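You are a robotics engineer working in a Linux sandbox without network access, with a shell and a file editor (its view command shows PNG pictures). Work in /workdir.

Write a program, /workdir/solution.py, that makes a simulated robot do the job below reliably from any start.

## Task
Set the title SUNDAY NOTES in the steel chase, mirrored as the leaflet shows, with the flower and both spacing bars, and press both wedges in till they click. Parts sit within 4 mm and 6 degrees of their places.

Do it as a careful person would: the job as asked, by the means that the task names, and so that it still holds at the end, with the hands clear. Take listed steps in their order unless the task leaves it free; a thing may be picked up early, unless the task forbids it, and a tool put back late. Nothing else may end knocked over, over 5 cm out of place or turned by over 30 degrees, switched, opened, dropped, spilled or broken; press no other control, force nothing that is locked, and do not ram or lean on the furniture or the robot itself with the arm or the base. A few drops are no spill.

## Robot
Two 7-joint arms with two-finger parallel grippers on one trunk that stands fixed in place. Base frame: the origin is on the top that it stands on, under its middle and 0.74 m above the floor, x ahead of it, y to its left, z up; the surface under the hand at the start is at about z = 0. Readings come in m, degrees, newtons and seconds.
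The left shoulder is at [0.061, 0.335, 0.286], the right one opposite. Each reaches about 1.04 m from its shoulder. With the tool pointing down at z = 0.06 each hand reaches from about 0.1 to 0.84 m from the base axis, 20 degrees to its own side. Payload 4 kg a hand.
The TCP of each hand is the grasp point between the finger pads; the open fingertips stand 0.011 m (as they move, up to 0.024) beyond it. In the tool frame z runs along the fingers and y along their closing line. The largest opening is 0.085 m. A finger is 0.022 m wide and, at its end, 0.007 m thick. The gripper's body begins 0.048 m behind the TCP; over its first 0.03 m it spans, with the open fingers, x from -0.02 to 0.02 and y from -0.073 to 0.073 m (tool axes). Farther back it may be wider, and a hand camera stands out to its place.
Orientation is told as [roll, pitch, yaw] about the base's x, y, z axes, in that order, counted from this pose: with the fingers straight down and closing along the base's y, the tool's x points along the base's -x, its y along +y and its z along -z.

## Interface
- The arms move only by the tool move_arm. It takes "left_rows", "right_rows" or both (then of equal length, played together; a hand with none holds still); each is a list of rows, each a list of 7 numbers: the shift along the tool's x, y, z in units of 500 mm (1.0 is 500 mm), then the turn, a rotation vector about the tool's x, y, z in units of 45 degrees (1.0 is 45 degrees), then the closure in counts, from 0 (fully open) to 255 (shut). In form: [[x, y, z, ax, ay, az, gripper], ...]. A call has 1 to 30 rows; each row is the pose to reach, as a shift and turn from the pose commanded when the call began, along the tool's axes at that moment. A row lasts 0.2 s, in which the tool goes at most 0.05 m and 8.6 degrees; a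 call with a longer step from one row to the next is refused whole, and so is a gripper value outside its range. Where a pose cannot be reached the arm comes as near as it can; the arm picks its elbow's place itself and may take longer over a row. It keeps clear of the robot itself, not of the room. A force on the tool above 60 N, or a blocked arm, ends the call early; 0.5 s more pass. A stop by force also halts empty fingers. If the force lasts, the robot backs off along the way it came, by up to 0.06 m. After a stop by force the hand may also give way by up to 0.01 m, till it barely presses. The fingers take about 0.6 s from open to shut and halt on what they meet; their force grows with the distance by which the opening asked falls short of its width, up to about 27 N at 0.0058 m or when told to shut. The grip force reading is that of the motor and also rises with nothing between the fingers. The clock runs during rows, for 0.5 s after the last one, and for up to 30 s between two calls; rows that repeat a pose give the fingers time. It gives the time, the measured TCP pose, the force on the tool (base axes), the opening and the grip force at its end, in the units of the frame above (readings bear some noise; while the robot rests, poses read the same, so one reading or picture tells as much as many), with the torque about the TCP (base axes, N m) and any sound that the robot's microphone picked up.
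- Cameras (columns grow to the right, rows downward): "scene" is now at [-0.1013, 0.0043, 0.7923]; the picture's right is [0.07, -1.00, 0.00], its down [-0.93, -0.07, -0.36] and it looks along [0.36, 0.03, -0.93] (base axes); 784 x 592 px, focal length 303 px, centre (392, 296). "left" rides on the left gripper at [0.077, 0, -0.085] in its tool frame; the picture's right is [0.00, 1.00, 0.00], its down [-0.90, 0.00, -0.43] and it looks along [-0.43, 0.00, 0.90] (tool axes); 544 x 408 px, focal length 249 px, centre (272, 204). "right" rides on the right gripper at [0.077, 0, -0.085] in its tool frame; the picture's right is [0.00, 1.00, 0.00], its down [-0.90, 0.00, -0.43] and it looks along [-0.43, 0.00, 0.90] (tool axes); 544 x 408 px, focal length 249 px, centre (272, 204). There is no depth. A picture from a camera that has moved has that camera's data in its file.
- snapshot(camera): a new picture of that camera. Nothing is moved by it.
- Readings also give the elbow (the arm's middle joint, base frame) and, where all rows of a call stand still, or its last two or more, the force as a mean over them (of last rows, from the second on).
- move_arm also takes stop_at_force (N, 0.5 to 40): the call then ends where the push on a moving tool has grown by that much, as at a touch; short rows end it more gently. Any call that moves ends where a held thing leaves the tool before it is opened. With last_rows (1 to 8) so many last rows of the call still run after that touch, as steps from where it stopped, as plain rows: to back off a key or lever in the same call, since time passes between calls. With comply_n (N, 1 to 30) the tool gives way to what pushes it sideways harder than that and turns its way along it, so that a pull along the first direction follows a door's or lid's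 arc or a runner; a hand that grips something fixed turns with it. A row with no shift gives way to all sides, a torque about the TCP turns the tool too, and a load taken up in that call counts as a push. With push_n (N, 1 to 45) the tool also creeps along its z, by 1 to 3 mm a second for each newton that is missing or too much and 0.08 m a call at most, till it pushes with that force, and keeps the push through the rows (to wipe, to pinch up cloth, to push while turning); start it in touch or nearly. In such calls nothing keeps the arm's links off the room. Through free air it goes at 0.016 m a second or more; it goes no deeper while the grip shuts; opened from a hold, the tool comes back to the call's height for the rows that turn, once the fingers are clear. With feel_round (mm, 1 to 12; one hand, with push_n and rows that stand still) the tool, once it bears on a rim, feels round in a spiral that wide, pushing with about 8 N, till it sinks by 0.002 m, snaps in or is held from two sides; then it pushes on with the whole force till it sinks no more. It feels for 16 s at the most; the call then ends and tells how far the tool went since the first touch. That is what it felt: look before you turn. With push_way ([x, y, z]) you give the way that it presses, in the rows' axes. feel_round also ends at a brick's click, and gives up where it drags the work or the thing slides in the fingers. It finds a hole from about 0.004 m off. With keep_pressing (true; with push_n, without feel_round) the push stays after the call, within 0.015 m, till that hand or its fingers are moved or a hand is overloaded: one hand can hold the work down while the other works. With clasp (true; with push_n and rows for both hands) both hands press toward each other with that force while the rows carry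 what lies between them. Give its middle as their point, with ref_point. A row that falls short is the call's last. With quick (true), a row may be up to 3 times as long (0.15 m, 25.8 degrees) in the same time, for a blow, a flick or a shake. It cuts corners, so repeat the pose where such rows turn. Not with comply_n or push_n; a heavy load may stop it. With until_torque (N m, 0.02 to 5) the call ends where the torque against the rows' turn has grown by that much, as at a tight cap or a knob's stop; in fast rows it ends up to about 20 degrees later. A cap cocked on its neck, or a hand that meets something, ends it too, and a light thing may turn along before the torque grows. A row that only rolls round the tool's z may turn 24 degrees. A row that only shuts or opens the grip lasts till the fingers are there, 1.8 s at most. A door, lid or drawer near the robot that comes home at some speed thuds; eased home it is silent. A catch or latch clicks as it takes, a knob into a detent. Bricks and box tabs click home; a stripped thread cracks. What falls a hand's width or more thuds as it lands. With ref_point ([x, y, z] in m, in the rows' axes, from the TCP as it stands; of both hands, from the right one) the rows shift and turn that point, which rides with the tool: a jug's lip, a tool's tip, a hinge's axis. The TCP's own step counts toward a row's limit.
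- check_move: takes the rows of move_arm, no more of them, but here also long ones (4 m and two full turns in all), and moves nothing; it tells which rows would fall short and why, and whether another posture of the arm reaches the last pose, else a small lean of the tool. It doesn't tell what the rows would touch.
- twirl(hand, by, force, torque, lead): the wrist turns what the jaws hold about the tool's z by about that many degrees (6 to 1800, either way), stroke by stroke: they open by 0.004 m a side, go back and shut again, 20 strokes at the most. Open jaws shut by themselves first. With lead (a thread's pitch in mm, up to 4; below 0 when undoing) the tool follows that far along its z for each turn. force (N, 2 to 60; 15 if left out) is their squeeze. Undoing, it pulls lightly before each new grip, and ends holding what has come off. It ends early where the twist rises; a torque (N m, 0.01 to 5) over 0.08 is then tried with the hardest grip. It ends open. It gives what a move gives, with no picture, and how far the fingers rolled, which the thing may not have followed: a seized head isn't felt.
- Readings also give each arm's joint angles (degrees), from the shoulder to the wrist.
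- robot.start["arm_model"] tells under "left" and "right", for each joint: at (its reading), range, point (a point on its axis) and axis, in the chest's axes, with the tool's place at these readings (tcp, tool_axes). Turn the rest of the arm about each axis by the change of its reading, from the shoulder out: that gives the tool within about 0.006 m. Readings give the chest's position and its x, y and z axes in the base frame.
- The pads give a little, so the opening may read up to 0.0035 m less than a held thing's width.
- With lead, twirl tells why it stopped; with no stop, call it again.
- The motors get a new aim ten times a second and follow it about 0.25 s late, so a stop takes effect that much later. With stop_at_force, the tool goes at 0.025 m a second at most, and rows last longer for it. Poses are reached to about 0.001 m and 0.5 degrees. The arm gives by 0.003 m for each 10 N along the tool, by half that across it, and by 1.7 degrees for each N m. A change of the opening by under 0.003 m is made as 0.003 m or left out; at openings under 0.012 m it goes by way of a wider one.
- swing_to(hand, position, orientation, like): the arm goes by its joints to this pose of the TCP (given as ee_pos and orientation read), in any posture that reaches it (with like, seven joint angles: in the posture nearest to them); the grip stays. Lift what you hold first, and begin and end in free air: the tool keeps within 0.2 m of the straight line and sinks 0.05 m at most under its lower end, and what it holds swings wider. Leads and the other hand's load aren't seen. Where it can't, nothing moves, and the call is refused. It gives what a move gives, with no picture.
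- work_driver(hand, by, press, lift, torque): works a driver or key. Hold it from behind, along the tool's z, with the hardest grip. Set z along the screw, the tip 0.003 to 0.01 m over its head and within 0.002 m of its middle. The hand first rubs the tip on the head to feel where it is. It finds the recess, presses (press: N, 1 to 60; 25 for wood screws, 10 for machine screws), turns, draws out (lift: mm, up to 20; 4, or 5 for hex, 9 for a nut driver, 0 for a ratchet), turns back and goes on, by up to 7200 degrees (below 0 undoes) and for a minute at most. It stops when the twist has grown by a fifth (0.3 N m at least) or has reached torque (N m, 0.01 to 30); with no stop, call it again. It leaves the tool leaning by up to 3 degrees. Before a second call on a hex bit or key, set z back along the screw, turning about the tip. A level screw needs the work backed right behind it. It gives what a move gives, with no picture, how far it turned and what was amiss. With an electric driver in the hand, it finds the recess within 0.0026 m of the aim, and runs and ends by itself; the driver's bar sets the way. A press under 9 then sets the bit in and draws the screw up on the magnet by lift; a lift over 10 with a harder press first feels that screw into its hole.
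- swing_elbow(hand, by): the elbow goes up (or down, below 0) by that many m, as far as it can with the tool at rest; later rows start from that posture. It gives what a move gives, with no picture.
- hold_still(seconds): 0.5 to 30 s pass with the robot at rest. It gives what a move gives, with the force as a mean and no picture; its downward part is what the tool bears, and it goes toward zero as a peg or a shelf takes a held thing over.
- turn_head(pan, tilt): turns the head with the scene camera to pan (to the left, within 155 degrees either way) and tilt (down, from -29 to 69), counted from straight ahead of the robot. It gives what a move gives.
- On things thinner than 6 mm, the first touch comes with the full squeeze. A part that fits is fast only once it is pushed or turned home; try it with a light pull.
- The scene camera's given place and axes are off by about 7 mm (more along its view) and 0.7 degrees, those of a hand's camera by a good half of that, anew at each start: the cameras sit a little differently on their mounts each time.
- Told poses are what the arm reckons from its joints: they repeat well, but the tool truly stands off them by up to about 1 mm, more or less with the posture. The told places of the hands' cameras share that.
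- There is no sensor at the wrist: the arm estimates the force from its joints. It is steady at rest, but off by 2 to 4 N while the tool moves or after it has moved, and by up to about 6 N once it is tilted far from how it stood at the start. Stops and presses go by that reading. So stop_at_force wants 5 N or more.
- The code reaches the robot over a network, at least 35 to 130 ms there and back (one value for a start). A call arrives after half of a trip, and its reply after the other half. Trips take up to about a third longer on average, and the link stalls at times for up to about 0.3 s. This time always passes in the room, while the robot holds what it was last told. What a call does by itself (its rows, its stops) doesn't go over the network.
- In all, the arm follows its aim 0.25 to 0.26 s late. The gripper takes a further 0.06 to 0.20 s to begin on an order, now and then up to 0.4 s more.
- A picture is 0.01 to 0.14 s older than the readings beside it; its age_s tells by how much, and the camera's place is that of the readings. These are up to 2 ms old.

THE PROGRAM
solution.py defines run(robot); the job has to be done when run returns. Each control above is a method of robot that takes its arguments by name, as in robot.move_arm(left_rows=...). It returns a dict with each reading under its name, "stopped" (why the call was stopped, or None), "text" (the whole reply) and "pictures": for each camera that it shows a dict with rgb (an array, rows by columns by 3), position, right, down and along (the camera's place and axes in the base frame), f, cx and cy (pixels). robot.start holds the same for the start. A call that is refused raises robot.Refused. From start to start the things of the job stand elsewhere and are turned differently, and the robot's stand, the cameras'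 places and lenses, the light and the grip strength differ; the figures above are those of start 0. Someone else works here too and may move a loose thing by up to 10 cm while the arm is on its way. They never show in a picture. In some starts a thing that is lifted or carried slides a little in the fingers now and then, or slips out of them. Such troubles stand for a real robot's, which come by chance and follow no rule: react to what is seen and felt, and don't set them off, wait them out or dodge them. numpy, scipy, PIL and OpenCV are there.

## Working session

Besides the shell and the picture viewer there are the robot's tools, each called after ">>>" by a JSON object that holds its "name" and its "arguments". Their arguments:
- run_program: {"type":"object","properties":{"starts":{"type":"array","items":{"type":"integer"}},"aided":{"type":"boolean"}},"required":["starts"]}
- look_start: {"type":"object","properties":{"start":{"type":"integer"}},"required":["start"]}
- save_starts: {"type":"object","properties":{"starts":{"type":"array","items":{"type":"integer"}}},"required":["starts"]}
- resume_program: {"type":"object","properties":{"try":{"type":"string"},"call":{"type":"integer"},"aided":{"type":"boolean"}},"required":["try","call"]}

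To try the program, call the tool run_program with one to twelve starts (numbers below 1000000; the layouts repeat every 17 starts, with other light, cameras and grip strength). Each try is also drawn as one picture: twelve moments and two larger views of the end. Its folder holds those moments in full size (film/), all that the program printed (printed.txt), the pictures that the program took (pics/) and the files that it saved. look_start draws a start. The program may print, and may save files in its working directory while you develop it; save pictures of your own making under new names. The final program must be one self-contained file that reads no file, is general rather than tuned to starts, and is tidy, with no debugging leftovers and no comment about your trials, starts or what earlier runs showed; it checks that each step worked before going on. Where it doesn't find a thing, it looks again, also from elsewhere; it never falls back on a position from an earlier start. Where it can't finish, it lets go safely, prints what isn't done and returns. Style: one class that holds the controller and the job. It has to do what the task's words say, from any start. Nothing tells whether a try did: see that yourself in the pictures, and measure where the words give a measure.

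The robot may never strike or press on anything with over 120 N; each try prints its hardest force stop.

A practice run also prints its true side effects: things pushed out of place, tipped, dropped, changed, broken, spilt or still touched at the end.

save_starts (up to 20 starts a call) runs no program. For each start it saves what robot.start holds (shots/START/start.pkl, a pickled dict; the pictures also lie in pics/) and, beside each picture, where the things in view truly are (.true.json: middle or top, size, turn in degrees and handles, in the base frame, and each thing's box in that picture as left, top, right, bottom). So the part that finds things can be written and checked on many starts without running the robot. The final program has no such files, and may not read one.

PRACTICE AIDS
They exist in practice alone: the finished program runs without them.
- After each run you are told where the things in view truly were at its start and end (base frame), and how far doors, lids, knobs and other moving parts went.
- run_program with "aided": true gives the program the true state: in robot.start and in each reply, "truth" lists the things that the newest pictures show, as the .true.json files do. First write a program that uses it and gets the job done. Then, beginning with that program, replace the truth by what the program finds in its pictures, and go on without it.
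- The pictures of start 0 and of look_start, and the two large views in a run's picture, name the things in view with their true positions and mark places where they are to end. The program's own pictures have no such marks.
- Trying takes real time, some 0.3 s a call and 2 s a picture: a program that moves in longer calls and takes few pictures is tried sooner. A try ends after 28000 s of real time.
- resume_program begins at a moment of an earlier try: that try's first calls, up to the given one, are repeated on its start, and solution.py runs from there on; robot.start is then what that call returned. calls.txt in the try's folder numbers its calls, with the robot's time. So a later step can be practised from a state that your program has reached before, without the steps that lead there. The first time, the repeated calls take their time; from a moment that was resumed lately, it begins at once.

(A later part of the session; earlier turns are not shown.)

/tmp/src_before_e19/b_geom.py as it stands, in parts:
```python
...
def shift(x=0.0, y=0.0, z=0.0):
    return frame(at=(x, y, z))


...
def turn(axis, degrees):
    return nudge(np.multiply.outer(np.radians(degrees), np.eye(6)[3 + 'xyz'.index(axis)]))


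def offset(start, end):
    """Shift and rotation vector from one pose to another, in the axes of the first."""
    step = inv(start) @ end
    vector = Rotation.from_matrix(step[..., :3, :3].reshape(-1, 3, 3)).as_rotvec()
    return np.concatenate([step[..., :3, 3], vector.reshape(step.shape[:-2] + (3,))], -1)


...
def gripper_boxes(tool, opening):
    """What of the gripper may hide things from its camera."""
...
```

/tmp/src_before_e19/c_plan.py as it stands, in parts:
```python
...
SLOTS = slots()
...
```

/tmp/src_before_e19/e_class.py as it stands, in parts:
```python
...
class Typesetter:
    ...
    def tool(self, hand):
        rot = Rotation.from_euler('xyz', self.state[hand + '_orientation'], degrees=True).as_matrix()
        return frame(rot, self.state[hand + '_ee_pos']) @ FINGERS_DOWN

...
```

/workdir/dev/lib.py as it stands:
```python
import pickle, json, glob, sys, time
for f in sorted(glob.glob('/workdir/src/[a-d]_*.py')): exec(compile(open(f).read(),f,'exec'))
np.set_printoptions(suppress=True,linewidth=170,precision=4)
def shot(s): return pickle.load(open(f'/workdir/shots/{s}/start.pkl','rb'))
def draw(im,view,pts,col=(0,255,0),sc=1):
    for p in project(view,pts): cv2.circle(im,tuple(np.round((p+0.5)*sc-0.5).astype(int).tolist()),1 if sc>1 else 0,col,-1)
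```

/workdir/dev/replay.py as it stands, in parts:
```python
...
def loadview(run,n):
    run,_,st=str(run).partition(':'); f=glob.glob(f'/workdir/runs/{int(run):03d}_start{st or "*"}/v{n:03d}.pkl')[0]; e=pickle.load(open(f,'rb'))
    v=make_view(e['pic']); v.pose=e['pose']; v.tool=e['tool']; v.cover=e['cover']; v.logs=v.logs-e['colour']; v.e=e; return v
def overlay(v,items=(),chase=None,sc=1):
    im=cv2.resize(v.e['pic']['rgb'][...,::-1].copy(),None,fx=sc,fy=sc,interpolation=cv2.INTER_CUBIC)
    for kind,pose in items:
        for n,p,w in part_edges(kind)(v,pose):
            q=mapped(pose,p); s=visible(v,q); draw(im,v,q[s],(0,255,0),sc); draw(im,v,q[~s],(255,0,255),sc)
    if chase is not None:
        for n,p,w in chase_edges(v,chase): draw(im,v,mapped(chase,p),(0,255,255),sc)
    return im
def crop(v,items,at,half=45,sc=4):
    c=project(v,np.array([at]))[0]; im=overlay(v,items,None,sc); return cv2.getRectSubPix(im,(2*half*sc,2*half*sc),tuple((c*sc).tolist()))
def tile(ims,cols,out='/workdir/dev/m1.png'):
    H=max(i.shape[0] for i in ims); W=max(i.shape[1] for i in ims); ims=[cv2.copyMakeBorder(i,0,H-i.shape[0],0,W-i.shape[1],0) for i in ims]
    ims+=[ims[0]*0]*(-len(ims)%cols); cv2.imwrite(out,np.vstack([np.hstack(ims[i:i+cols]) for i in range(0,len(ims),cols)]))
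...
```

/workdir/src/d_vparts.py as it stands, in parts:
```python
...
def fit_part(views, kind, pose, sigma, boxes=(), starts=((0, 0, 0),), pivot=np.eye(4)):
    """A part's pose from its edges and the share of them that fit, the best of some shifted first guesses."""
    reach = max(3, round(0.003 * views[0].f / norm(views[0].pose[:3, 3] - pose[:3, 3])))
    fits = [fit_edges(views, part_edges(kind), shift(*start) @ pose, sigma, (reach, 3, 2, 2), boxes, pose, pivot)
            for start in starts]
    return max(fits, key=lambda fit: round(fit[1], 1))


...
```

>>> {"name": "run_program", "arguments": {"starts": [73,74,75,76,77,78,79,80,81,82,83,84], "aided": true}}

```text
start 73: the program ran to its end; ended at 869 s after 631 calls; force stops 0; side effects: none; picture: runs/041_start73/film.png
truly, at the start (base frame, m): letter s block middle [0.304, -0.089, 0.012], turned -135.0 degrees; letter u block middle [0.911, -0.065, 0.012], turned 60.0 degrees; letter n block middle [0.578, 0.047, 0.016], turned 98.0 degrees; letter d block middle [0.709, 0.169, 0.012], turned -137.0 degrees; letter a block middle [0.646, 0.162, 0.012], turned 92.0 degrees; letter y block middle [0.503, -0.093, 0.012], turned 108.0 degrees; spacing bar middle [0.907, -0.127, 0.007], turned -174.0 degrees; letter n block middle [0.727, 0.292, 0.012], turned -43.0 degrees; letter o block middle [0.451, -0.08, 0.012], turned -161.0 degrees; letter t block middle [0.436, 0.236, 0.012], turned 148.0 degrees; letter e block middle [0.893, 0.021, 0.017], turned 109.0 degrees; letter s block middle [1.016, 0.064, 0.012], turned 89.0 degrees; flower block middle [0.248, 0.12, 0.017], turned 37.0 degrees; spacing bar middle [0.163, -0.073, 0.007], turned 58.0 degrees; locking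 wedge middle [0.366, -0.143, 0.009], turned 128.0 degrees; locking wedge middle [0.65, -0.083, 0.009], turned 99.0 degrees
truly, at the end (base frame, m): letter s block middle [0.532, 0.01, 0.016], turned 0.0 degrees; letter u block middle [0.554, 0.01, 0.016], turned -180.0 degrees; letter n block middle [0.578, 0.01, 0.016], turned -180.0 degrees; letter d block middle [0.601, 0.01, 0.016], turned 180.0 degrees; letter a block middle [0.623, 0.01, 0.016], turned 180.0 degrees; letter y block middle [0.646, 0.01, 0.016], turned 180.0 degrees; spacing bar middle [0.6, 0.035, 0.011], turned 180.0 degrees; letter n block middle [0.536, 0.061, 0.016], turned 180.0 degrees; letter o block middle [0.56, 0.06, 0.016], turned 180.0 degrees; letter t block middle [0.583, 0.06, 0.016], turned 180.0 degrees; letter e block middle [0.604, 0.06, 0.016], turned -180.0 degrees; letter s block middle [0.623, 0.06, 0.016], turned -180.0 degrees; flower block middle [0.646, 0.06, 0.016], turned 0.0 degrees; spacing bar middle [0.6, 0.086, 0.011], turned -180.0 degrees; locking wedge middle [0.668, 0.061, 0.021], turned 0.0 degrees; locking wedge middle [0.668, 0.011, 0.021], turned 0.0 degrees
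Trouble: the bar has shifted in the hand
The title is set, and both wedges have clicked.
truth of 16 worst mm/yaw/tilt [2.3 0.3 0. ] clicks 2
seated 16 time  869 pictures 120 cpu 107

start 74: the program ran to its end; ended at 979 s after 662 calls; force stops 0; side effects: none; picture: runs/041_start74/film.png
truly, at the start (base frame, m): letter s block middle [0.137, 0.055, 0.012], turned -140.0 degrees; letter u block middle [0.194, 0.253, 0.012], turned 152.0 degrees; letter n block middle [0.169, -0.21, 0.012], turned -96.0 degrees; letter y block middle [0.58, -0.149, 0.012], turned 9.0 degrees; spacing bar middle [0.52, 0.448, 0.007], turned -129.0 degrees; letter n block middle [0.262, 0.358, 0.017], turned 108.0 degrees; letter o block middle [0.318, -0.135, 0.017], turned -45.0 degrees; letter t block middle [0.136, 0.123, 0.012], turned 155.0 degrees; letter e block middle [0.299, 0.159, 0.016], turned 113.0 degrees; letter s block middle [0.186, 0.317, 0.012], turned 63.0 degrees; flower block middle [0.152, -0.125, 0.012], turned -64.0 degrees; spacing bar middle [0.433, -0.254, 0.007], turned -114.0 degrees; locking wedge middle [0.429, 0.101, 0.009], turned -176.0 degrees; locking wedge middle [0.405, 0.212, 0.009], turned 96.0 degrees; leaflet middle [0.609, 0.116, 0.133], turned -103.0 degrees; type board middle [0.305, -0.125, 0.003], turned -90.0 degrees
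truly, at the end (base frame, m): letter s block middle [0.29, 0.173, 0.016], turned 90.0 degrees; letter u block middle [0.34, 0.103, 0.016], turned -90.0 degrees; letter n block middle [0.29, 0.086, 0.016], turned -90.0 degrees; letter d block middle [0.34, 0.15, 0.016], turned -90.0 degrees; letter a block middle [0.34, 0.173, 0.016], turned -90.0 degrees; letter y block middle [0.34, 0.196, 0.016], turned -90.0 degrees; spacing bar middle [0.315, 0.15, 0.011], turned -90.0 degrees; letter n block middle [0.34, 0.127, 0.016], turned -90.0 degrees; letter o block middle [0.29, 0.109, 0.016], turned -90.0 degrees; letter t block middle [0.29, 0.132, 0.016], turned -90.0 degrees; letter e block middle [0.29, 0.153, 0.016], turned -90.0 degrees; letter s block middle [0.34, 0.082, 0.016], turned -90.0 degrees; flower block middle [0.29, 0.195, 0.016], turned -90.0 degrees; spacing bar middle [0.264, 0.15, 0.011], turned -90.0 degrees; locking wedge middle [0.289, 0.218, 0.021], turned 90.0 degrees; locking wedge middle [0.339, 0.218, 0.021], turned 90.0 degrees
Trouble: stopped in row 18 (right hand): the held thing left the tool; the commanded pose is now the measured one
The title is set, and both wedges have clicked.
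truth of 16 worst mm/yaw/tilt [1.2 0.  0. ] clicks 2
seated 16 time  979 pictures 125 cpu 117

start 75: the program ran to its end; ended at 802 s after 599 calls; force stops 0; side effects: none; picture: runs/041_start75/film.png
truly, at the start (base frame, m): letter s block middle [0.215, -0.091, 0.012], turned 85.0 degrees; letter u block middle [0.484, -0.053, 0.012], turned -82.0 degrees; letter n block middle [0.038, 0.13, 0.012], turned 36.0 degrees; letter d block middle [0.712, 0.233, 0.012], turned 7.0 degrees; letter a block middle [0.944, 0.031, 0.012], turned 152.0 degrees; letter y block middle [0.221, -0.143, 0.012], turned -95.0 degrees; spacing bar middle [0.843, -0.178, 0.007], turned -61.0 degrees; letter n block middle [0.668, -0.085, 0.015], turned -148.0 degrees; letter o block middle [0.101, -0.071, 0.012], turned -64.0 degrees; letter t block middle [0.537, 0.022, 0.016], turned 37.0 degrees; letter e block middle [0.719, 0.083, 0.017], turned 111.0 degrees; letter s block middle [0.776, 0.046, 0.017], turned 112.0 degrees; flower block middle [0.252, 0.207, 0.012], turned -111.0 degrees; spacing bar middle [0.374, -0.067, 0.007], turned 72.0 degrees; locking wedge middle [0.567, -0.097, 0.009], turned -56.0 degrees; locking wedge middle [0.471, 0.21, 0.009], turned 122.0 degrees
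truly, at the end (base frame, m): letter s block middle [0.432, 0.01, 0.016], turned -180.0 degrees; letter u block middle [0.453, 0.01, 0.016], turned -180.0 degrees; letter n block middle [0.436, 0.06, 0.016], turned -180.0 degrees; letter d block middle [0.5, 0.01, 0.016], turned 180.0 degrees; letter a block middle [0.524, 0.01, 0.016], turned -180.0 degrees; letter y block middle [0.547, 0.01, 0.016], turned -180.0 degrees; spacing bar middle [0.5, 0.086, 0.011], turned -180.0 degrees; letter n block middle [0.477, 0.01, 0.016], turned -180.0 degrees; letter o block middle [0.459, 0.06, 0.016], turned 0.0 degrees; letter t block middle [0.482, 0.06, 0.016], turned -180.0 degrees; letter e block middle [0.503, 0.06, 0.016], turned -180.0 degrees; letter s block middle [0.522, 0.06, 0.016], turned 0.0 degrees; flower block middle [0.545, 0.06, 0.016], turned 0.0 degrees; spacing bar middle [0.5, 0.035, 0.011], turned 0.0 degrees; locking wedge middle [0.568, 0.011, 0.021], turned 0.0 degrees; locking wedge middle [0.568, 0.061, 0.021], turned 0.0 degrees
Trouble: stopped in row 4 (left hand): the held thing left the tool; the commanded pose is now the measured one
Trouble: the S is not in the left hand
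Trouble: stopped in row 6 (left hand): the held thing left the tool; the commanded pose is now the measured one
The title is set, and both wedges have clicked.
truth of 16 worst mm/yaw/tilt [1.2 0.4 0. ] clicks 2
seated 16 time  802 pictures 115 cpu 93

start 76: the program ran to its end; ended at 925 s after 662 calls; force stops 0; side effects: none; picture: runs/041_start76/film.png
truly, at the start (base frame, m): letter s block middle [0.164, -0.047, 0.012], turned 82.0 degrees; letter u block middle [0.429, 0.102, 0.012], turned 83.0 degrees; letter n block middle [0.25, 0.004, 0.016], turned -22.0 degrees; letter d block middle [0.223, 0.487, 0.015], turned -77.0 degrees; letter a block middle [0.325, 0.176, 0.012], turned -96.0 degrees; letter y block middle [0.464, -0.067, 0.012], turned -25.0 degrees; spacing bar middle [0.525, 0.368, 0.007], turned 125.0 degrees; letter n block middle [0.312, 0.279, 0.015], turned -136.0 degrees; letter o block middle [0.403, -0.105, 0.012], turned 42.0 degrees; letter t block middle [0.387, -0.049, 0.012], turned -28.0 degrees; letter e block middle [0.423, 0.173, 0.012], turned -133.0 degrees; letter s block middle [0.161, 0.326, 0.015], turned 168.0 degrees; flower block middle [0.101, -0.115, 0.012], turned -137.0 degrees; spacing bar middle [0.449, -0.256, 0.007], turned 114.0 degrees; locking wedge middle [0.371, 0.038, 0.009], turned 18.0 degrees; locking wedge middle [0.103, 0.065, 0.009], turned 41.0 degrees
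truly, at the end (base frame, m): letter s block middle [0.29, -0.018, 0.016], turned -90.0 degrees; letter u block middle [0.29, 0.004, 0.016], turned -90.0 degrees; letter n block middle [0.29, 0.028, 0.016], turned -90.0 degrees; letter d block middle [0.29, 0.051, 0.016], turned -90.0 degrees; letter a block middle [0.29, 0.073, 0.016], turned -90.0 degrees; letter y block middle [0.29, 0.097, 0.016], turned -90.0 degrees; spacing bar middle [0.214, 0.05, 0.011], turned 90.0 degrees; letter n block middle [0.239, -0.015, 0.016], turned -90.0 degrees; letter o block middle [0.239, 0.01, 0.016], turned 90.0 degrees; letter t block middle [0.239, 0.032, 0.016], turned -90.0 degrees; letter e block middle [0.239, 0.054, 0.016], turned -90.0 degrees; letter s block middle [0.24, 0.073, 0.016], turned -90.0 degrees; flower block middle [0.24, 0.095, 0.016], turned -90.0 degrees; spacing bar middle [0.265, 0.05, 0.011], turned 90.0 degrees; locking wedge middle [0.289, 0.118, 0.021], turned 90.0 degrees; locking wedge middle [0.239, 0.118, 0.021], turned 90.0 degrees
Trouble: the E does not sit in its place
Trouble: the arm fell short
Trouble: the arm fell short
The title is set, and both wedges have clicked.
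truth of 16 worst mm/yaw/tilt [3.7 0.1 0. ] clicks 2
seated 16 time  925 pictures 128 cpu 111

start 77: the program ran to its end; ended at 770 s after 555 calls; force stops 0; side effects: none; picture: runs/041_start77/film.png
truly, at the start (base frame, m): letter s block middle [0.238, -0.361, 0.017], turned 5.0 degrees; letter u block middle [0.305, -0.041, 0.016], turned 49.0 degrees; letter n block middle [0.229, -0.189, 0.012], turned -111.0 degrees; letter d block middle [0.196, 0.051, 0.012], turned -126.0 degrees; letter a block middle [0.297, 0.156, 0.017], turned 99.0 degrees; letter y block middle [0.445, -0.19, 0.012], turned 90.0 degrees; spacing bar middle [0.239, 0.366, 0.007], turned -167.0 degrees; letter n block middle [0.476, 0.257, 0.012], turned -86.0 degrees; letter o block middle [0.496, -0.052, 0.012], turned 13.0 degrees; letter t block middle [0.408, -0.09, 0.012], turned -4.0 degrees; letter e block middle [0.44, -0.031, 0.012], turned -126.0 degrees; letter s block middle [0.176, -0.106, 0.012], turned -13.0 degrees; flower block middle [0.497, -0.231, 0.012], turned -59.0 degrees; spacing bar middle [0.539, -0.33, 0.007], turned 135.0 degrees; locking wedge middle [0.114, 0.0, 0.009], turned 26.0 degrees; locking wedge middle [0.452, 0.078, 0.009], turned 179.0 degrees
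truly, at the end (base frame, m): letter s block middle [0.29, -0.028, 0.016], turned -90.0 degrees; letter u block middle [0.34, -0.096, 0.016], turned -90.0 degrees; letter n block middle [0.34, -0.072, 0.016], turned -90.0 degrees; letter d block middle [0.34, -0.049, 0.016], turned -90.0 degrees; letter a block middle [0.34, -0.026, 0.016], turned -90.0 degrees; letter y block middle [0.34, -0.003, 0.016], turned -90.0 degrees; spacing bar middle [0.264, -0.05, 0.011], turned 90.0 degrees; letter n block middle [0.29, -0.115, 0.016], turned -90.0 degrees; letter o block middle [0.29, -0.091, 0.016], turned -90.0 degrees; letter t block middle [0.29, -0.068, 0.016], turned -90.0 degrees; letter e block middle [0.29, -0.047, 0.016], turned -90.0 degrees; letter s block middle [0.34, -0.118, 0.016], turned 90.0 degrees; flower block middle [0.29, -0.005, 0.016], turned -90.0 degrees; spacing bar middle [0.315, -0.05, 0.011], turned 90.0 degrees; locking wedge middle [0.289, 0.018, 0.021], turned -91.0 degrees; locking wedge middle [0.339, 0.018, 0.021], turned 90.0 degrees
Trouble: the wedge is not in the right hand
The title is set, and both wedges have clicked.
truth of 16 worst mm/yaw/tilt [1.6 1.1 0. ] clicks 2
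seated 16 time  769 pictures 111 cpu 115

start 78: the program ran to its end; ended at 675 s after 500 calls; force stops 0; side effects: none; picture: runs/041_start78/film.png
truly, at the start (base frame, m): letter s block middle [0.149, -0.142, 0.012], turned -26.0 degrees; letter u block middle [0.118, 0.257, 0.012], turned 32.0 degrees; letter n block middle [0.174, 0.077, 0.012], turned -7.0 degrees; letter d block middle [0.476, 0.138, 0.012], turned 57.0 degrees; letter a block middle [0.39, 0.379, 0.016], turned 138.0 degrees; letter y block middle [0.432, -0.136, 0.012], turned -82.0 degrees; spacing bar middle [0.416, 0.245, 0.007], turned -87.0 degrees; letter n block middle [0.423, 0.102, 0.012], turned 173.0 degrees; letter o block middle [0.294, -0.335, 0.017], turned -89.0 degrees; letter t block middle [0.5, -0.138, 0.012], turned -66.0 degrees; letter e block middle [0.32, 0.357, 0.017], turned 127.0 degrees; letter s block middle [0.354, -0.118, 0.012], turned 36.0 degrees; flower block middle [0.173, -0.015, 0.012], turned 84.0 degrees; spacing bar middle [0.522, -0.267, 0.007], turned 140.0 degrees; locking wedge middle [0.519, 0.277, 0.009], turned -144.0 degrees; locking wedge middle [0.443, 0.019, 0.009], turned -18.0 degrees
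truly, at the end (base frame, m): letter s block middle [0.289, 0.022, 0.016], turned 89.0 degrees; letter u block middle [0.34, -0.047, 0.016], turned -90.0 degrees; letter n block middle [0.34, -0.023, 0.016], turned -90.0 degrees; letter d block middle [0.34, 0.001, 0.016], turned -90.0 degrees; letter a block middle [0.34, 0.023, 0.016], turned -90.0 degrees; letter y block middle [0.34, 0.047, 0.016], turned -90.0 degrees; spacing bar middle [0.315, 0.0, 0.011], turned 90.0 degrees; letter n block middle [0.289, -0.065, 0.016], turned -90.0 degrees; letter o block middle [0.289, -0.041, 0.016], turned -90.0 degrees; letter t block middle [0.289, -0.018, 0.016], turned -91.0 degrees; letter e block middle [0.289, 0.003, 0.016], turned -91.0 degrees; letter s block middle [0.34, -0.068, 0.016], turned 90.0 degrees; flower block middle [0.289, 0.045, 0.016], turned 89.0 degrees; spacing bar middle [0.264, 0.0, 0.011], turned 90.0 degrees; locking wedge middle [0.289, 0.068, 0.021], turned -92.0 degrees; locking wedge middle [0.339, 0.068, 0.021], turned -89.0 degrees
Trouble: the N is not in the left hand
The title is set, and both wedges have clicked.
truth of 16 worst mm/yaw/tilt [1.3 1.7 0. ] clicks 2
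seated 16 time  675 pictures 95 cpu 67

start 79: the program ran to its end; ended at 781 s after 559 calls; force stops 0; side effects: none; picture: runs/041_start79/film.png
truly, at the start (base frame, m): letter s block middle [0.479, -0.058, 0.012], turned 136.0 degrees; letter u block middle [0.083, 0.205, 0.012], turned -23.0 degrees; letter n block middle [0.026, -0.162, 0.012], turned -42.0 degrees; letter d block middle [0.306, 0.424, 0.017], turned 113.0 degrees; letter a block middle [0.213, 0.38, 0.017], turned 5.0 degrees; letter y block middle [0.189, -0.034, 0.017], turned 87.0 degrees; spacing bar middle [0.26, 0.291, 0.007], turned 178.0 degrees; letter n block middle [0.403, 0.503, 0.012], turned -47.0 degrees; letter o block middle [0.139, 0.025, 0.012], turned 28.0 degrees; letter t block middle [0.24, 0.11, 0.016], turned 167.0 degrees; letter s block middle [0.119, 0.141, 0.012], turned 104.0 degrees; flower block middle [0.403, -0.026, 0.012], turned 2.0 degrees; spacing bar middle [0.33, -0.304, 0.007], turned -9.0 degrees; locking wedge middle [0.385, -0.166, 0.009], turned 31.0 degrees; locking wedge middle [0.076, 0.089, 0.009], turned 9.0 degrees; type board middle [0.255, 0.425, 0.003], turned -90.0 degrees
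truly, at the end (base frame, m): letter s block middle [0.29, 0.082, 0.016], turned 90.0 degrees; letter u block middle [0.29, 0.103, 0.016], turned -90.0 degrees; letter n block middle [0.29, 0.127, 0.016], turned -90.0 degrees; letter d block middle [0.29, 0.15, 0.016], turned -90.0 degrees; letter a block middle [0.29, 0.173, 0.016], turned -90.0 degrees; letter y block middle [0.29, 0.196, 0.016], turned -90.0 degrees; spacing bar middle [0.265, 0.15, 0.011], turned -90.0 degrees; letter n block middle [0.239, 0.086, 0.016], turned -90.0 degrees; letter o block middle [0.239, 0.11, 0.016], turned -90.0 degrees; letter t block middle [0.239, 0.133, 0.016], turned -90.0 degrees; letter e block middle [0.239, 0.154, 0.016], turned -90.0 degrees; letter s block middle [0.239, 0.173, 0.016], turned 90.0 degrees; flower block middle [0.239, 0.196, 0.016], turned 90.0 degrees; spacing bar middle [0.214, 0.15, 0.011], turned 90.0 degrees; locking wedge middle [0.239, 0.218, 0.021], turned 90.0 degrees; locking wedge middle [0.289, 0.218, 0.021], turned -90.0 degrees
Trouble: stopped in row 8 (right hand): the held thing left the tool; the commanded pose is now the measured one
The title is set, and both wedges have clicked.
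truth of 16 worst mm/yaw/tilt [1.3 0.2 0. ] clicks 2
seated 16 time  780 pictures 105 cpu 85

start 80: the program ran to its end; ended at 762 s after 580 calls; force stops 0; side effects: none; picture: runs/041_start80/film.png
truly, at the start (base frame, m): letter s block middle [0.582, -0.215, 0.012], turned 176.0 degrees; letter u block middle [0.405, 0.13, 0.012], turned 110.0 degrees; letter n block middle [0.182, -0.341, 0.012], turned -177.0 degrees; letter d block middle [0.188, 0.056, 0.012], turned 139.0 degrees; letter a block middle [0.453, 0.297, 0.012], turned 167.0 degrees; letter y block middle [0.133, -0.221, 0.012], turned 165.0 degrees; spacing bar middle [0.317, 0.495, 0.007], turned -59.0 degrees; letter n block middle [0.273, 0.255, 0.017], turned 66.0 degrees; letter o block middle [0.302, -0.402, 0.012], turned -174.0 degrees; letter t block middle [0.194, -0.039, 0.012], turned -37.0 degrees; letter e block middle [0.316, 0.105, 0.016], turned 131.0 degrees; letter s block middle [0.46, 0.196, 0.012], turned -153.0 degrees; flower block middle [0.381, -0.178, 0.017], turned 136.0 degrees; spacing bar middle [0.423, -0.024, 0.007], turned 123.0 degrees; locking wedge middle [0.485, 0.086, 0.009], turned -171.0 degrees; locking wedge middle [0.349, 0.195, 0.009], turned -176.0 degrees
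truly, at the end (base frame, m): letter s block middle [0.34, -0.018, 0.016], turned 90.0 degrees; letter u block middle [0.34, 0.003, 0.016], turned -90.0 degrees; letter n block middle [0.29, -0.015, 0.016], turned -90.0 degrees; letter d block middle [0.34, 0.051, 0.016], turned -90.0 degrees; letter a block middle [0.34, 0.073, 0.016], turned -90.0 degrees; letter y block middle [0.34, 0.097, 0.016], turned -90.0 degrees; spacing bar middle [0.264, 0.051, 0.011], turned -90.0 degrees; letter n block middle [0.34, 0.027, 0.016], turned -90.0 degrees; letter o block middle [0.289, 0.009, 0.016], turned -90.0 degrees; letter t block middle [0.289, 0.032, 0.016], turned -90.0 degrees; letter e block middle [0.289, 0.053, 0.016], turned -90.0 degrees; letter s block middle [0.289, 0.072, 0.016], turned -90.0 degrees; flower block middle [0.289, 0.095, 0.016], turned -90.0 degrees; spacing bar middle [0.315, 0.05, 0.011], turned 90.0 degrees; locking wedge middle [0.289, 0.118, 0.021], turned -90.0 degrees; locking wedge middle [0.339, 0.118, 0.021], turned -90.0 degrees
Trouble: stopped in row 1 (right hand): the held thing left the tool; the commanded pose is now the measured one
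The title is set, and both wedges have clicked.
truth of 16 worst mm/yaw/tilt [1.3 0.1 0. ] clicks 2
seated 16 time  762 pictures 114 cpu 92

start 81: the program ran to its end; ended at 759 s after 538 calls; force stops 0; side effects: none; picture: runs/041_start81/film.png
truly, at the start (base frame, m): letter s block middle [0.497, 0.116, 0.012], turned 99.0 degrees; letter u block middle [0.136, 0.181, 0.012], turned 37.0 degrees; letter n block middle [0.198, 0.179, 0.012], turned 81.0 degrees; letter d block middle [0.454, 0.279, 0.012], turned -62.0 degrees; letter a block middle [0.408, 0.21, 0.012], turned 75.0 degrees; letter y block middle [0.11, 0.041, 0.012], turned -57.0 degrees; spacing bar middle [0.433, 0.414, 0.007], turned -95.0 degrees; letter o block middle [0.166, 0.098, 0.012], turned 46.0 degrees; letter t block middle [0.527, -0.125, 0.012], turned -139.0 degrees; letter s block middle [0.512, 0.416, 0.012], turned 120.0 degrees; flower block middle [0.4, -0.296, 0.012], turned -107.0 degrees; spacing bar middle [0.437, -0.115, 0.007], turned -90.0 degrees; locking wedge middle [0.485, 0.193, 0.009], turned -62.0 degrees; locking wedge middle [0.481, 0.0, 0.009], turned -84.0 degrees; type board middle [0.305, 0.425, 0.003], turned -90.0 degrees; leaflet middle [0.637, 0.133, 0.133], turned -92.0 degrees
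truly, at the end (base frame, m): letter s block middle [0.34, 0.082, 0.016], turned 90.0 degrees; letter u block middle [0.34, 0.103, 0.016], turned -90.0 degrees; letter n block middle [0.34, 0.127, 0.016], turned -90.0 degrees; letter d block middle [0.34, 0.15, 0.016], turned -90.0 degrees; letter a block middle [0.34, 0.173, 0.016], turned -90.0 degrees; letter y block middle [0.34, 0.197, 0.016], turned -90.0 degrees; spacing bar middle [0.264, 0.15, 0.011], turned 90.0 degrees; letter n block middle [0.29, 0.085, 0.016], turned -90.0 degrees; letter o block middle [0.29, 0.109, 0.016], turned 90.0 degrees; letter t block middle [0.29, 0.132, 0.016], turned -90.0 degrees; letter e block middle [0.29, 0.153, 0.016], turned -90.0 degrees; letter s block middle [0.29, 0.172, 0.016], turned 90.0 degrees; flower block middle [0.29, 0.195, 0.016], turned 90.0 degrees; spacing bar middle [0.315, 0.15, 0.011], turned -90.0 degrees; locking wedge middle [0.339, 0.218, 0.021], turned -90.0 degrees; locking wedge middle [0.289, 0.218, 0.021], turned -90.0 degrees
Trouble: stopped in row 3 (right hand): the held thing left the tool; the commanded pose is now the measured one
Trouble: the bar has shifted in the hand
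The title is set, and both wedges have clicked.
truth of 16 worst mm/yaw/tilt [3.  0.5 0. ] clicks 2
seated 16 time  759 pictures 100 cpu 72

start 82: the program ran to its end; ended at 887 s after 623 calls; force stops 0; side effects: none; picture: runs/041_start82/film.png
truly, at the start (base frame, m): letter s block middle [0.548, -0.07, 0.012], turned -100.0 degrees; letter u block middle [0.687, 0.239, 0.012], turned 116.0 degrees; letter n block middle [0.466, 0.001, 0.012], turned 1.0 degrees; letter d block middle [0.652, -0.064, 0.012], turned -75.0 degrees; letter a block middle [0.617, -0.137, 0.012], turned 26.0 degrees; letter y block middle [0.637, 0.048, 0.016], turned -19.0 degrees; spacing bar middle [0.841, 0.291, 0.007], turned 132.0 degrees; letter n block middle [0.964, -0.136, 0.012], turned -29.0 degrees; letter o block middle [0.533, -0.15, 0.012], turned 26.0 degrees; letter t block middle [0.618, 0.171, 0.012], turned -82.0 degrees; letter e block middle [0.579, 0.042, 0.016], turned 29.0 degrees; letter s block middle [0.819, -0.201, 0.012], turned 68.0 degrees; flower block middle [0.224, 0.219, 0.012], turned 14.0 degrees; spacing bar middle [0.34, -0.103, 0.007], turned 35.0 degrees; locking wedge middle [0.455, -0.081, 0.009], turned -91.0 degrees; locking wedge middle [0.713, -0.026, 0.009], turned 151.0 degrees
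truly, at the end (base frame, m): letter s block middle [0.532, 0.01, 0.016], turned 0.0 degrees; letter u block middle [0.553, 0.01, 0.016], turned 180.0 degrees; letter n block middle [0.577, 0.01, 0.016], turned 180.0 degrees; letter d block middle [0.6, 0.01, 0.016], turned 180.0 degrees; letter a block middle [0.623, 0.01, 0.016], turned 180.0 degrees; letter y block middle [0.646, 0.01, 0.016], turned 180.0 degrees; spacing bar middle [0.6, 0.035, 0.011], turned 0.0 degrees; letter n block middle [0.535, 0.06, 0.016], turned 180.0 degrees; letter o block middle [0.559, 0.06, 0.016], turned 180.0 degrees; letter t block middle [0.582, 0.06, 0.016], turned -180.0 degrees; letter e block middle [0.603, 0.06, 0.016], turned -180.0 degrees; letter s block middle [0.622, 0.06, 0.016], turned 0.0 degrees; flower block middle [0.645, 0.06, 0.016], turned 0.0 degrees; spacing bar middle [0.6, 0.086, 0.011], turned 0.0 degrees; locking wedge middle [0.668, 0.061, 0.021], turned -180.0 degrees; locking wedge middle [0.668, 0.011, 0.021], turned -180.0 degrees
Trouble: the bar has shifted in the hand
Trouble: the bar has shifted in the hand
The title is set, and both wedges have clicked.
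truth of 16 worst mm/yaw/tilt [1.2 0.2 0. ] clicks 2
seated 16 time  887 pictures 119 cpu 108

start 83: the program ran to its end; ended at 754 s after 548 calls; force stops 0; side effects: none; picture: runs/041_start83/film.png
truly, at the start (base frame, m): letter s block middle [0.505, -0.277, 0.012], turned 177.0 degrees; letter u block middle [0.242, 0.219, 0.017], turned 102.0 degrees; letter n block middle [0.334, -0.365, 0.017], turned 107.0 degrees; letter d block middle [0.175, 0.223, 0.017], turned -67.0 degrees; letter a block middle [0.223, 0.141, 0.017], turned 39.0 degrees; letter y block middle [0.415, 0.041, 0.012], turned 104.0 degrees; spacing bar middle [0.413, 0.203, 0.007], turned -93.0 degrees; letter n block middle [0.481, 0.198, 0.012], turned -33.0 degrees; letter o block middle [0.217, -0.35, 0.015], turned 105.0 degrees; letter t block middle [0.288, -0.163, 0.015], turned -175.0 degrees; letter e block middle [0.29, -0.022, 0.016], turned 6.0 degrees; letter s block middle [0.461, -0.121, 0.012], turned -70.0 degrees; flower block middle [0.381, -0.206, 0.014], turned 0.0 degrees; spacing bar middle [0.416, -0.332, 0.007], turned 87.0 degrees; locking wedge middle [0.474, 0.105, 0.009], turned -132.0 degrees; locking wedge middle [0.074, -0.188, 0.009], turned -11.0 degrees
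truly, at the end (base frame, m): letter s block middle [0.29, -0.027, 0.016], turned -90.0 degrees; letter u block middle [0.34, -0.097, 0.016], turned -90.0 degrees; letter n block middle [0.29, -0.115, 0.016], turned -90.0 degrees; letter d block middle [0.34, -0.049, 0.016], turned -90.0 degrees; letter a block middle [0.34, -0.026, 0.016], turned -90.0 degrees; letter y block middle [0.34, -0.003, 0.016], turned -90.0 degrees; spacing bar middle [0.315, -0.05, 0.011], turned -90.0 degrees; letter n block middle [0.34, -0.072, 0.016], turned -90.0 degrees; letter o block middle [0.29, -0.091, 0.016], turned -90.0 degrees; letter t block middle [0.29, -0.068, 0.016], turned -90.0 degrees; letter e block middle [0.29, -0.047, 0.016], turned -90.0 degrees; letter s block middle [0.34, -0.118, 0.016], turned -90.0 degrees; flower block middle [0.29, -0.005, 0.016], turned -90.0 degrees; spacing bar middle [0.264, -0.05, 0.011], turned 90.0 degrees; locking wedge middle [0.339, 0.018, 0.021], turned -90.0 degrees; locking wedge middle [0.289, 0.018, 0.021], turned 90.0 degrees
The title is set, and both wedges have clicked.
truth of 16 worst mm/yaw/tilt [2.2 0.4 0. ] clicks 2
seated 16 time  754 pictures 105 cpu 93

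start 84: the program ran to its end; ended at 750 s after 543 calls; force stops 0; side effects: none; picture: runs/041_start84/film.png
truly, at the start (base frame, m): letter s block middle [0.402, -0.26, 0.012], turned -78.0 degrees; letter u block middle [0.373, 0.348, 0.017], turned -49.0 degrees; letter n block middle [0.48, -0.253, 0.012], turned -48.0 degrees; letter d block middle [0.184, 0.243, 0.012], turned -2.0 degrees; letter a block middle [0.155, 0.305, 0.012], turned -126.0 degrees; letter y block middle [0.402, -0.014, 0.012], turned 11.0 degrees; spacing bar middle [0.509, 0.434, 0.007], turned 90.0 degrees; letter n block middle [0.335, 0.511, 0.017], turned -102.0 degrees; letter o block middle [0.462, 0.093, 0.012], turned 14.0 degrees; letter t block middle [0.3, 0.177, 0.016], turned -21.0 degrees; letter e block middle [0.402, 0.149, 0.012], turned -7.0 degrees; flower block middle [0.144, -0.005, 0.017], turned -55.0 degrees; spacing bar middle [0.51, -0.144, 0.007], turned -7.0 degrees; locking wedge middle [0.47, 0.169, 0.009], turned 146.0 degrees; locking wedge middle [0.466, 0.278, 0.009], turned -15.0 degrees; type board middle [0.305, 0.425, 0.003], turned -90.0 degrees
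truly, at the end (base frame, m): letter s block middle [0.34, 0.083, 0.016], turned -90.0 degrees; letter u block middle [0.34, 0.104, 0.016], turned -90.0 degrees; letter n block middle [0.34, 0.128, 0.016], turned -90.0 degrees; letter d block middle [0.34, 0.151, 0.016], turned -90.0 degrees; letter a block middle [0.34, 0.173, 0.016], turned -90.0 degrees; letter y block middle [0.339, 0.197, 0.016], turned -90.0 degrees; spacing bar middle [0.264, 0.15, 0.011], turned 90.0 degrees; letter n block middle [0.29, 0.085, 0.016], turned -90.0 degrees; letter o block middle [0.29, 0.109, 0.016], turned 90.0 degrees; letter t block middle [0.29, 0.132, 0.016], turned -90.0 degrees; letter e block middle [0.289, 0.153, 0.016], turned -90.0 degrees; letter s block middle [0.289, 0.172, 0.016], turned -90.0 degrees; flower block middle [0.289, 0.195, 0.016], turned -90.0 degrees; spacing bar middle [0.314, 0.15, 0.011], turned -90.0 degrees; locking wedge middle [0.339, 0.218, 0.021], turned 90.0 degrees; locking wedge middle [0.289, 0.218, 0.021], turned -90.0 degrees
The title is set, and both wedges have clicked.
truth of 16 worst mm/yaw/tilt [2.1 0.  0. ] clicks 2
seated 16 time  750 pictures 105 cpu 95
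```

```bash
cd /workdir; grep -B8 -A22 "E does not sit" runs/041_start76/trace.txt | cut -c1-230; grep -B4 "fell short" runs/041_start76/trace.txt | cut -c1-260 | tail -12
```

```text
 378   v56 sits T True [-1.6 -1.2 -0.1] [0.2 0.4 3.8] 0.97 0.90
 381 take E left [-123.   169.5   10.7] SET lean 10 cost 0.8
 381   v57: wedge wedge E * S bar?
 388   taken True v58 [421.6 172.8  12. ] tilt 0.0 width 31.9
 392   v59 load moved [-2.3  0.1 -1.3] [0.1 0.8 0. ]
 392   v59 chase [ 0.1 -1.1  0.1] 0.28
 399   let go [-1.4 -0.1  0.8] [ 0.1  0.1 -0.2] force [-1.9 -0.8  2.2]
 400   v60 sits E False [-1.7 -2.7  0. ] [-0.3  0.3  8.9] 0.46 0.15
 400 TROUBLE RuntimeError: the E does not sit in its place ['advance', 'set_part']
 401 examine E [ -4.3 -15.4  16.3] 0
 407   v61: wedge wedge * S bar? E T
 435   PUZZLE v61-64 E -> block True [-16.1 -21.   16.6] [-1.0, 0.0, 0.0] tilt 90 ('true', 'E', array([-14.5, -19.8,  16.4]), 0) cpu 4
 446 take block left [-16.1 -21.   16.6] MOVE lean 15 cost 1.4
 446   v65: wedge wedge * S bar? block T
 454   taken True v66 [236.7  65.2  15. ] tilt 7.6 width 32.4
 464   put aside [140.   70.   11.2]
 464 examine T [ 11.3 -31.2  15.6] 0
 469   v67: wedge wedge * S bar? T E?
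 479   PUZZLE v67-70 T -> T True [ 10.6 -30.9  16.5] [0.0, 0.0, 1.0] tilt 0 ('true', 'T', array([ 11.4, -29. ,  16.4]), 0) cpu 3
 489   swing  left 4 s
 495 take T right [ 10.6 -30.9  16.5] MOVE lean 20 cost 3.0
 495   v71: wedge wedge * S bar? T E? block?
 502   taken True v72 [226.5  39.8  16.3] tilt 0.0 width 31.9
 511   put aside [-105.   105.    11.5]
 514   v73 chase [1.2 0.5 0.4] -0.25
 518   v74 chase [0.3 0.  0.1] -0.02
 520   v75 chase [-0.1 -0.1  0.2] -0.06
 520 inspect v75 10 -> 9 [] worst mm 2.2 yaw 8.6 share 0.18 match 0.00
 520 examine T [ 18.1 -15.3  15.5] 0
 523   v76: wedge wedge * S bar? E block? T
 527 take T right [-107.2  103.5   11.4] SET lean 0 cost 0.5
 568   v84 sits E True [-1.3 -0.3  0.3] [ 0.5 -1.3  0.1] 0.88 0.75
 574 take S right [-276.6  -95.9   12.4] SET lean 10 cost 0.9
 574   v85: wedge wedge * S bar? block?
     short: [ -1.5 -22.6 -15.6] [ 78.7  58.7   0.8  48.4  -6.4  70.2 -85.5] [ 2.2 -0.5  2.6] [('right hand out of reach, approached as far as the arm can', "row 2 (row 2: the arm would meet the robot's body; short by 0.028 m and 4.0 degrees)")]
 575 TROUBLE RuntimeError: the arm fell short ['advance', 'take', 'take', 'go']
 580 take S right [-276.6  -95.9   12.4] SET lean 10 cost 1.5
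 580   v86: wedge wedge * S bar? block?
     short: [ -0.8 -17.5 -11.7] [ 79.   57.5   1.3  51.8  -6.3  67.4 -85.9] [ 3.2 -0.9  1. ] [('right hand out of reach, approached as far as the arm can', "row 2 (row 2: the arm would meet the robot's body; short by 0.021 m and 3.0 degrees)")]
 582 TROUBLE RuntimeError: the arm fell short ['advance', 'take', 'take', 'go']
```

```bash
cd /workdir; cat > /tmp/a.py <<'E'
import sys,re; sys.argv=['x']
exec(open('/workdir/dev/replay.py').read())
ims=[]
for s in (73,81,82):
    d='041_start%d'%s; run='41:%d'%s
    tr=open('/workdir/runs/'+d+'/trace.txt').read()
    for m in re.finditer('bar has shifted',tr):
        n=int(re.findall(r'taken True v(\d+)',tr[:m.start()])[-1])+1; print(re.findall(r'take bar.*',tr[:m.start()])[-1])
        v=loadview(run,n); l=v.e['load'][v.e['camera']]; im=overlay(v,[(l.kind,v.tool@l.pose)],None,2); ims.append(im[250:,300:800])
tile(ims,4)
E
python /tmp/a.py
```

```text
take bar right [280.   0.  12.] SET lean 10 cost 1.2
take bar left [-261.9  130.7    7.3] SET lean 20 cost 2.2
take bar right [260.5 149.    7.8] SET lean 10 cost 1.3
take bar right [ 208.7 -105.2    6.8] SET lean 10 cost 1.0
```

View /workdir/dev/m1.png

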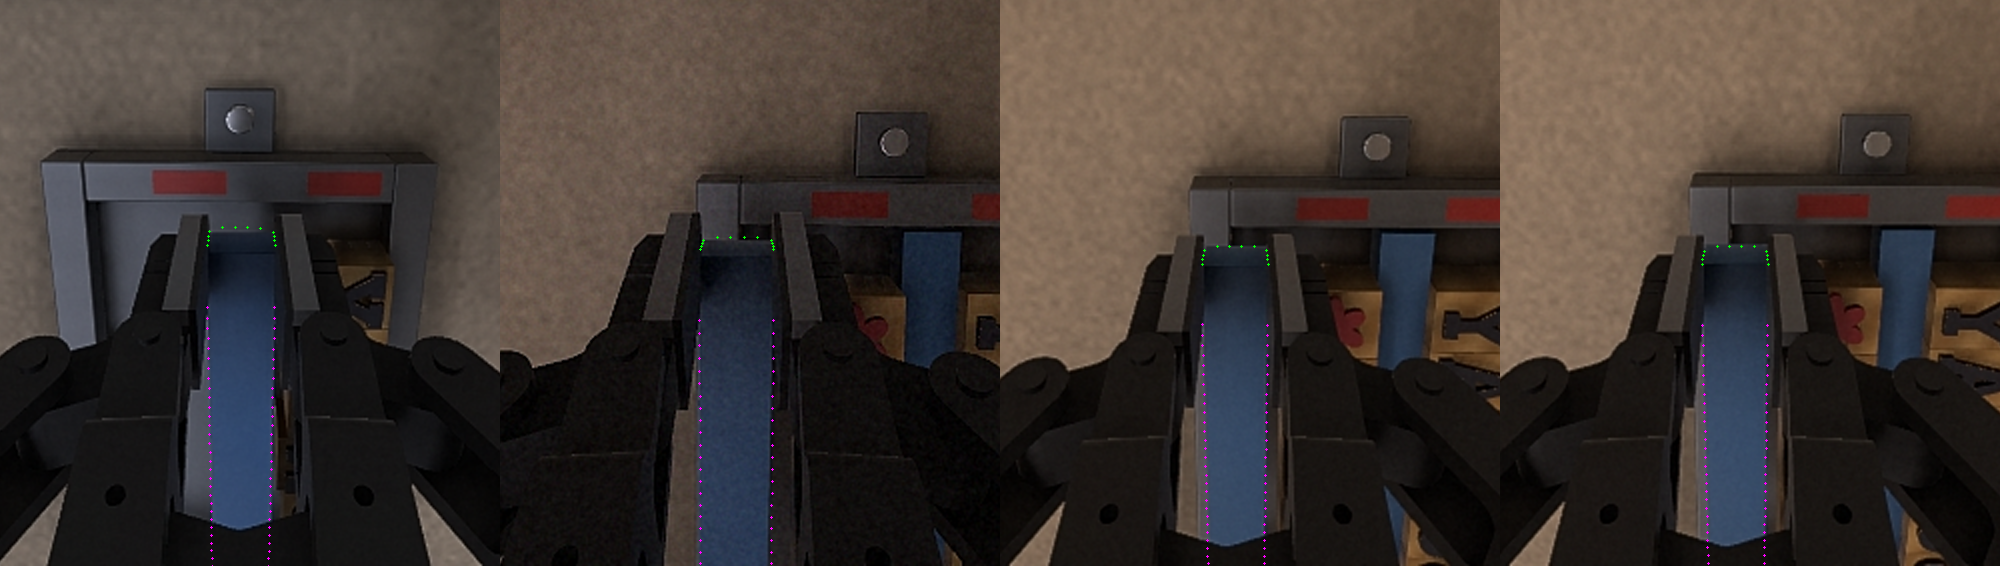

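```bash
cd /workdir; cat > dev/t47.py <<'E'
import sys,re; sys.argv=['x']
exec(open('/workdir/dev/replay.py').read())
np.set_printoptions(suppress=True,precision=2,linewidth=200)
R=[]
for d in sorted(glob.glob('/workdir/runs/026*')+glob.glob('/workdir/runs/03[04]*')+glob.glob('/workdir/runs/041*')):
    tr=open(d+'/trace.txt').read(); r=d.split('/')[-1]; run='%d:%s'%(int(r[:3]),r[9:])
    for n in re.findall(r'take bar .* SET .*\n.*\n.*taken True v(\d+)',tr):
        v=loadview(run,int(n)+1); load=v.e['load'].get(v.e['camera'])
        if not load: continue
        pose, grip = v.tool @ load.pose, shift(*(inv(load.pose) @ shift(z=0.018))[:3, 3])
        sigma=np.array([0.0005, 0.0007, 0.0003, 0.005, 0.02, 0.005]); o=[]
        for extra in (0,0.012):
            v.cover=gripper_boxes(v.tool,load.width+extra)
            p,s=fit_part([v],'bar',pose,sigma,(),[(0,0,0)],grip); f=offset(pose@grip,p@grip)
            o+=[s,*f[:3]*1e3,*np.degrees(f[4:])]
        # sensitivity: believed pose wrong by 8 degrees of pitch
        for a in (8,-8):
            q=pose@grip@turn('y',a)@inv(grip); p,s=fit_part([v],'bar',q,sigma,(),[(0,0,0)],grip); o+=[s,np.degrees(offset(pose,p)[4])]
        R.append((run,n,load.pose[0,3]>0,np.array(o)))
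for end in (True,False):
    A=np.array([r[3] for r in R if r[2]==end]); print('bar towards camera side' if end else 'bar away from camera',len(A))
    print(' min',A.min(0)); print(' med',np.median(A,0)); print(' max',A.max(0)); print(' std',A.std(0))
E
python dev/t47.py
```

```text
bar towards camera side 42
 min [ 0.91 -0.45 -0.22 -0.19 -1.35 -0.45  0.91 -0.45 -0.22 -0.19 -1.35 -0.45  0.48  4.77  0.42 -7.06]
 med [ 1.    0.05 -0.04 -0.01 -0.02  0.04  1.    0.05 -0.04 -0.01 -0.02  0.04  0.6   6.19  0.66 -5.62]
 max [ 1.    0.41  0.25  0.21  0.94  0.32  1.    0.41  0.25  0.21  0.94  0.32  0.7   7.    0.8  -3.6 ]
 std [0.02 0.19 0.09 0.1  0.53 0.19 0.02 0.19 0.09 0.1  0.53 0.19 0.05 0.47 0.08 0.66]
bar away from camera 71
 min [ 0.18 -0.22 -0.64 -0.04 -0.7  -0.23  0.75 -0.22 -0.43 -0.12 -0.77 -0.26  0.55  4.3   0.46 -8.03]
 med [ 0.89  0.16  0.03  0.03 -0.15 -0.    0.92  0.17 -0.04  0.    0.09  0.01  0.72  6.38  0.67 -7.1 ]
 max [ 1.    0.41  0.34  0.09  0.29  0.19  1.    0.44  0.12  0.09  1.21  0.29  0.94  7.57  0.87 -6.28]
 std [0.2  0.17 0.22 0.04 0.21 0.06 0.06 0.17 0.11 0.04 0.36 0.11 0.1  0.72 0.09 0.42]
```

```bash
cd /workdir; cat > /tmp/a.py <<'E'
import sys,re; sys.argv=['x']
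exec(open('/workdir/dev/replay.py').read())
ims=[]
for n in (52,55,56,59,60,61):
    v=loadview('41:76',n); P=v.e['chase']@SLOTS[9][1]
    im=crop(v,[],P[:3,3],85,3); cv2.putText(im,'v%d'%n,(3,14),0,0.5,(0,255,255)); ims.append(np.uint8(255*(im/255)**0.7))
tile(ims,3)
E
python /tmp/a.py; sed -n '/take N.*SET/,$p' runs/041_start76/trace.txt | awk '$1>=310 && $1<=400' | cut -c1-140; awk '$2+0>=391 && $2+0<=408' runs/041_start76/calls.txt | tr '\n' ';'
```

```text
 313   taken True v46 [310.5 276.7  15.8] tilt 5.0 width 31.9
 319   v47 load moved [-0.8 -0.1 -1. ] [-0.7  5.2 -0.7]
 319   v47 chase [ 0.2 -1.  -0.1] -0.10
 327   let go [-0.8  0.3  1. ] [0.  0.1 0.2] force [-1.1 -2.8  1. ]
 328   v48 sits N True [ 0.1 -0.4 -0.2] [-0.1 -0.   0.8] 0.99 0.83
 332 take O left [156.1 147.9  10.3] SET lean 0 cost 0.6
 332   v49: wedge wedge O T E * S bar?
 339   taken True v50 [ 402.5 -105.2   11.4] tilt 0.0 width 31.9
 345   v51 load moved [-1.4  0.1 -1. ] [ 0.1 -0.2 -0. ]
 345   v51 chase [-0.1 -1.2 -0. ] 0.06
 353   let go [-0.2  0.   1. ] [-0.2  0.1 -0.1] force [-0.4 -1.8  1.4]
 353   v52 sits O True [ 0.9 -0.2 -0.3] [0.  0.  0.4] 0.96 0.90
 358 take T left [101.5 130.5  11.3] SET lean 0 cost 0.7
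 358   v53: wedge wedge T E * S bar?
 366   taken True v54 [387.6 -48.6  11.6] tilt 0.0 width 31.9
 369   v55 load moved [-1.   0.1 -0.4] [ 0.2 -0.1  0.2]
 369   v55 chase [ 0.7 -1.1 -0.1] 0.29
 377   let go [-0.6 -0.1  0.7] [ 0.1  0.  -0. ] force [-1.3  0.   2.4]
 378   v56 sits T True [-1.6 -1.2 -0.1] [0.2 0.4 3.8] 0.97 0.90
 381 take E left [-123.   169.5   10.7] SET lean 10 cost 0.8
 381   v57: wedge wedge E * S bar?
 388   taken True v58 [421.6 172.8  12. ] tilt 0.0 width 31.9
 392   v59 load moved [-2.3  0.1 -1.3] [0.1 0.8 0. ]
 392   v59 chase [ 0.1 -1.1  0.1] 0.28
 399   let go [-1.4 -0.1  0.8] [ 0.1  0.1 -0.2] force [-1.9 -0.8  2.2]
 400   v60 sits E False [-1.7 -2.7  0. ] [-0.3  0.3  8.9] 0.46 0.15
 400 TROUBLE RuntimeError: the E does not sit in its place ['advance', 'set_part']
289 391.6 s move_arm;290 391.7 s snapshot;291 393.2 s move_arm;292 395.2 s move_arm;293 396.2 s move_arm;294 397.1 s move_arm;295 398.3 s move_arm;296 399.3 s move_arm;297 400.1 s move_arm;298 400.2 s snapshot;299 401.0 s move_arm;300 401.6 s check_move;301 406.6 s move_arm;302 406.6 s snapshot;303 407.3 s check_move;
```

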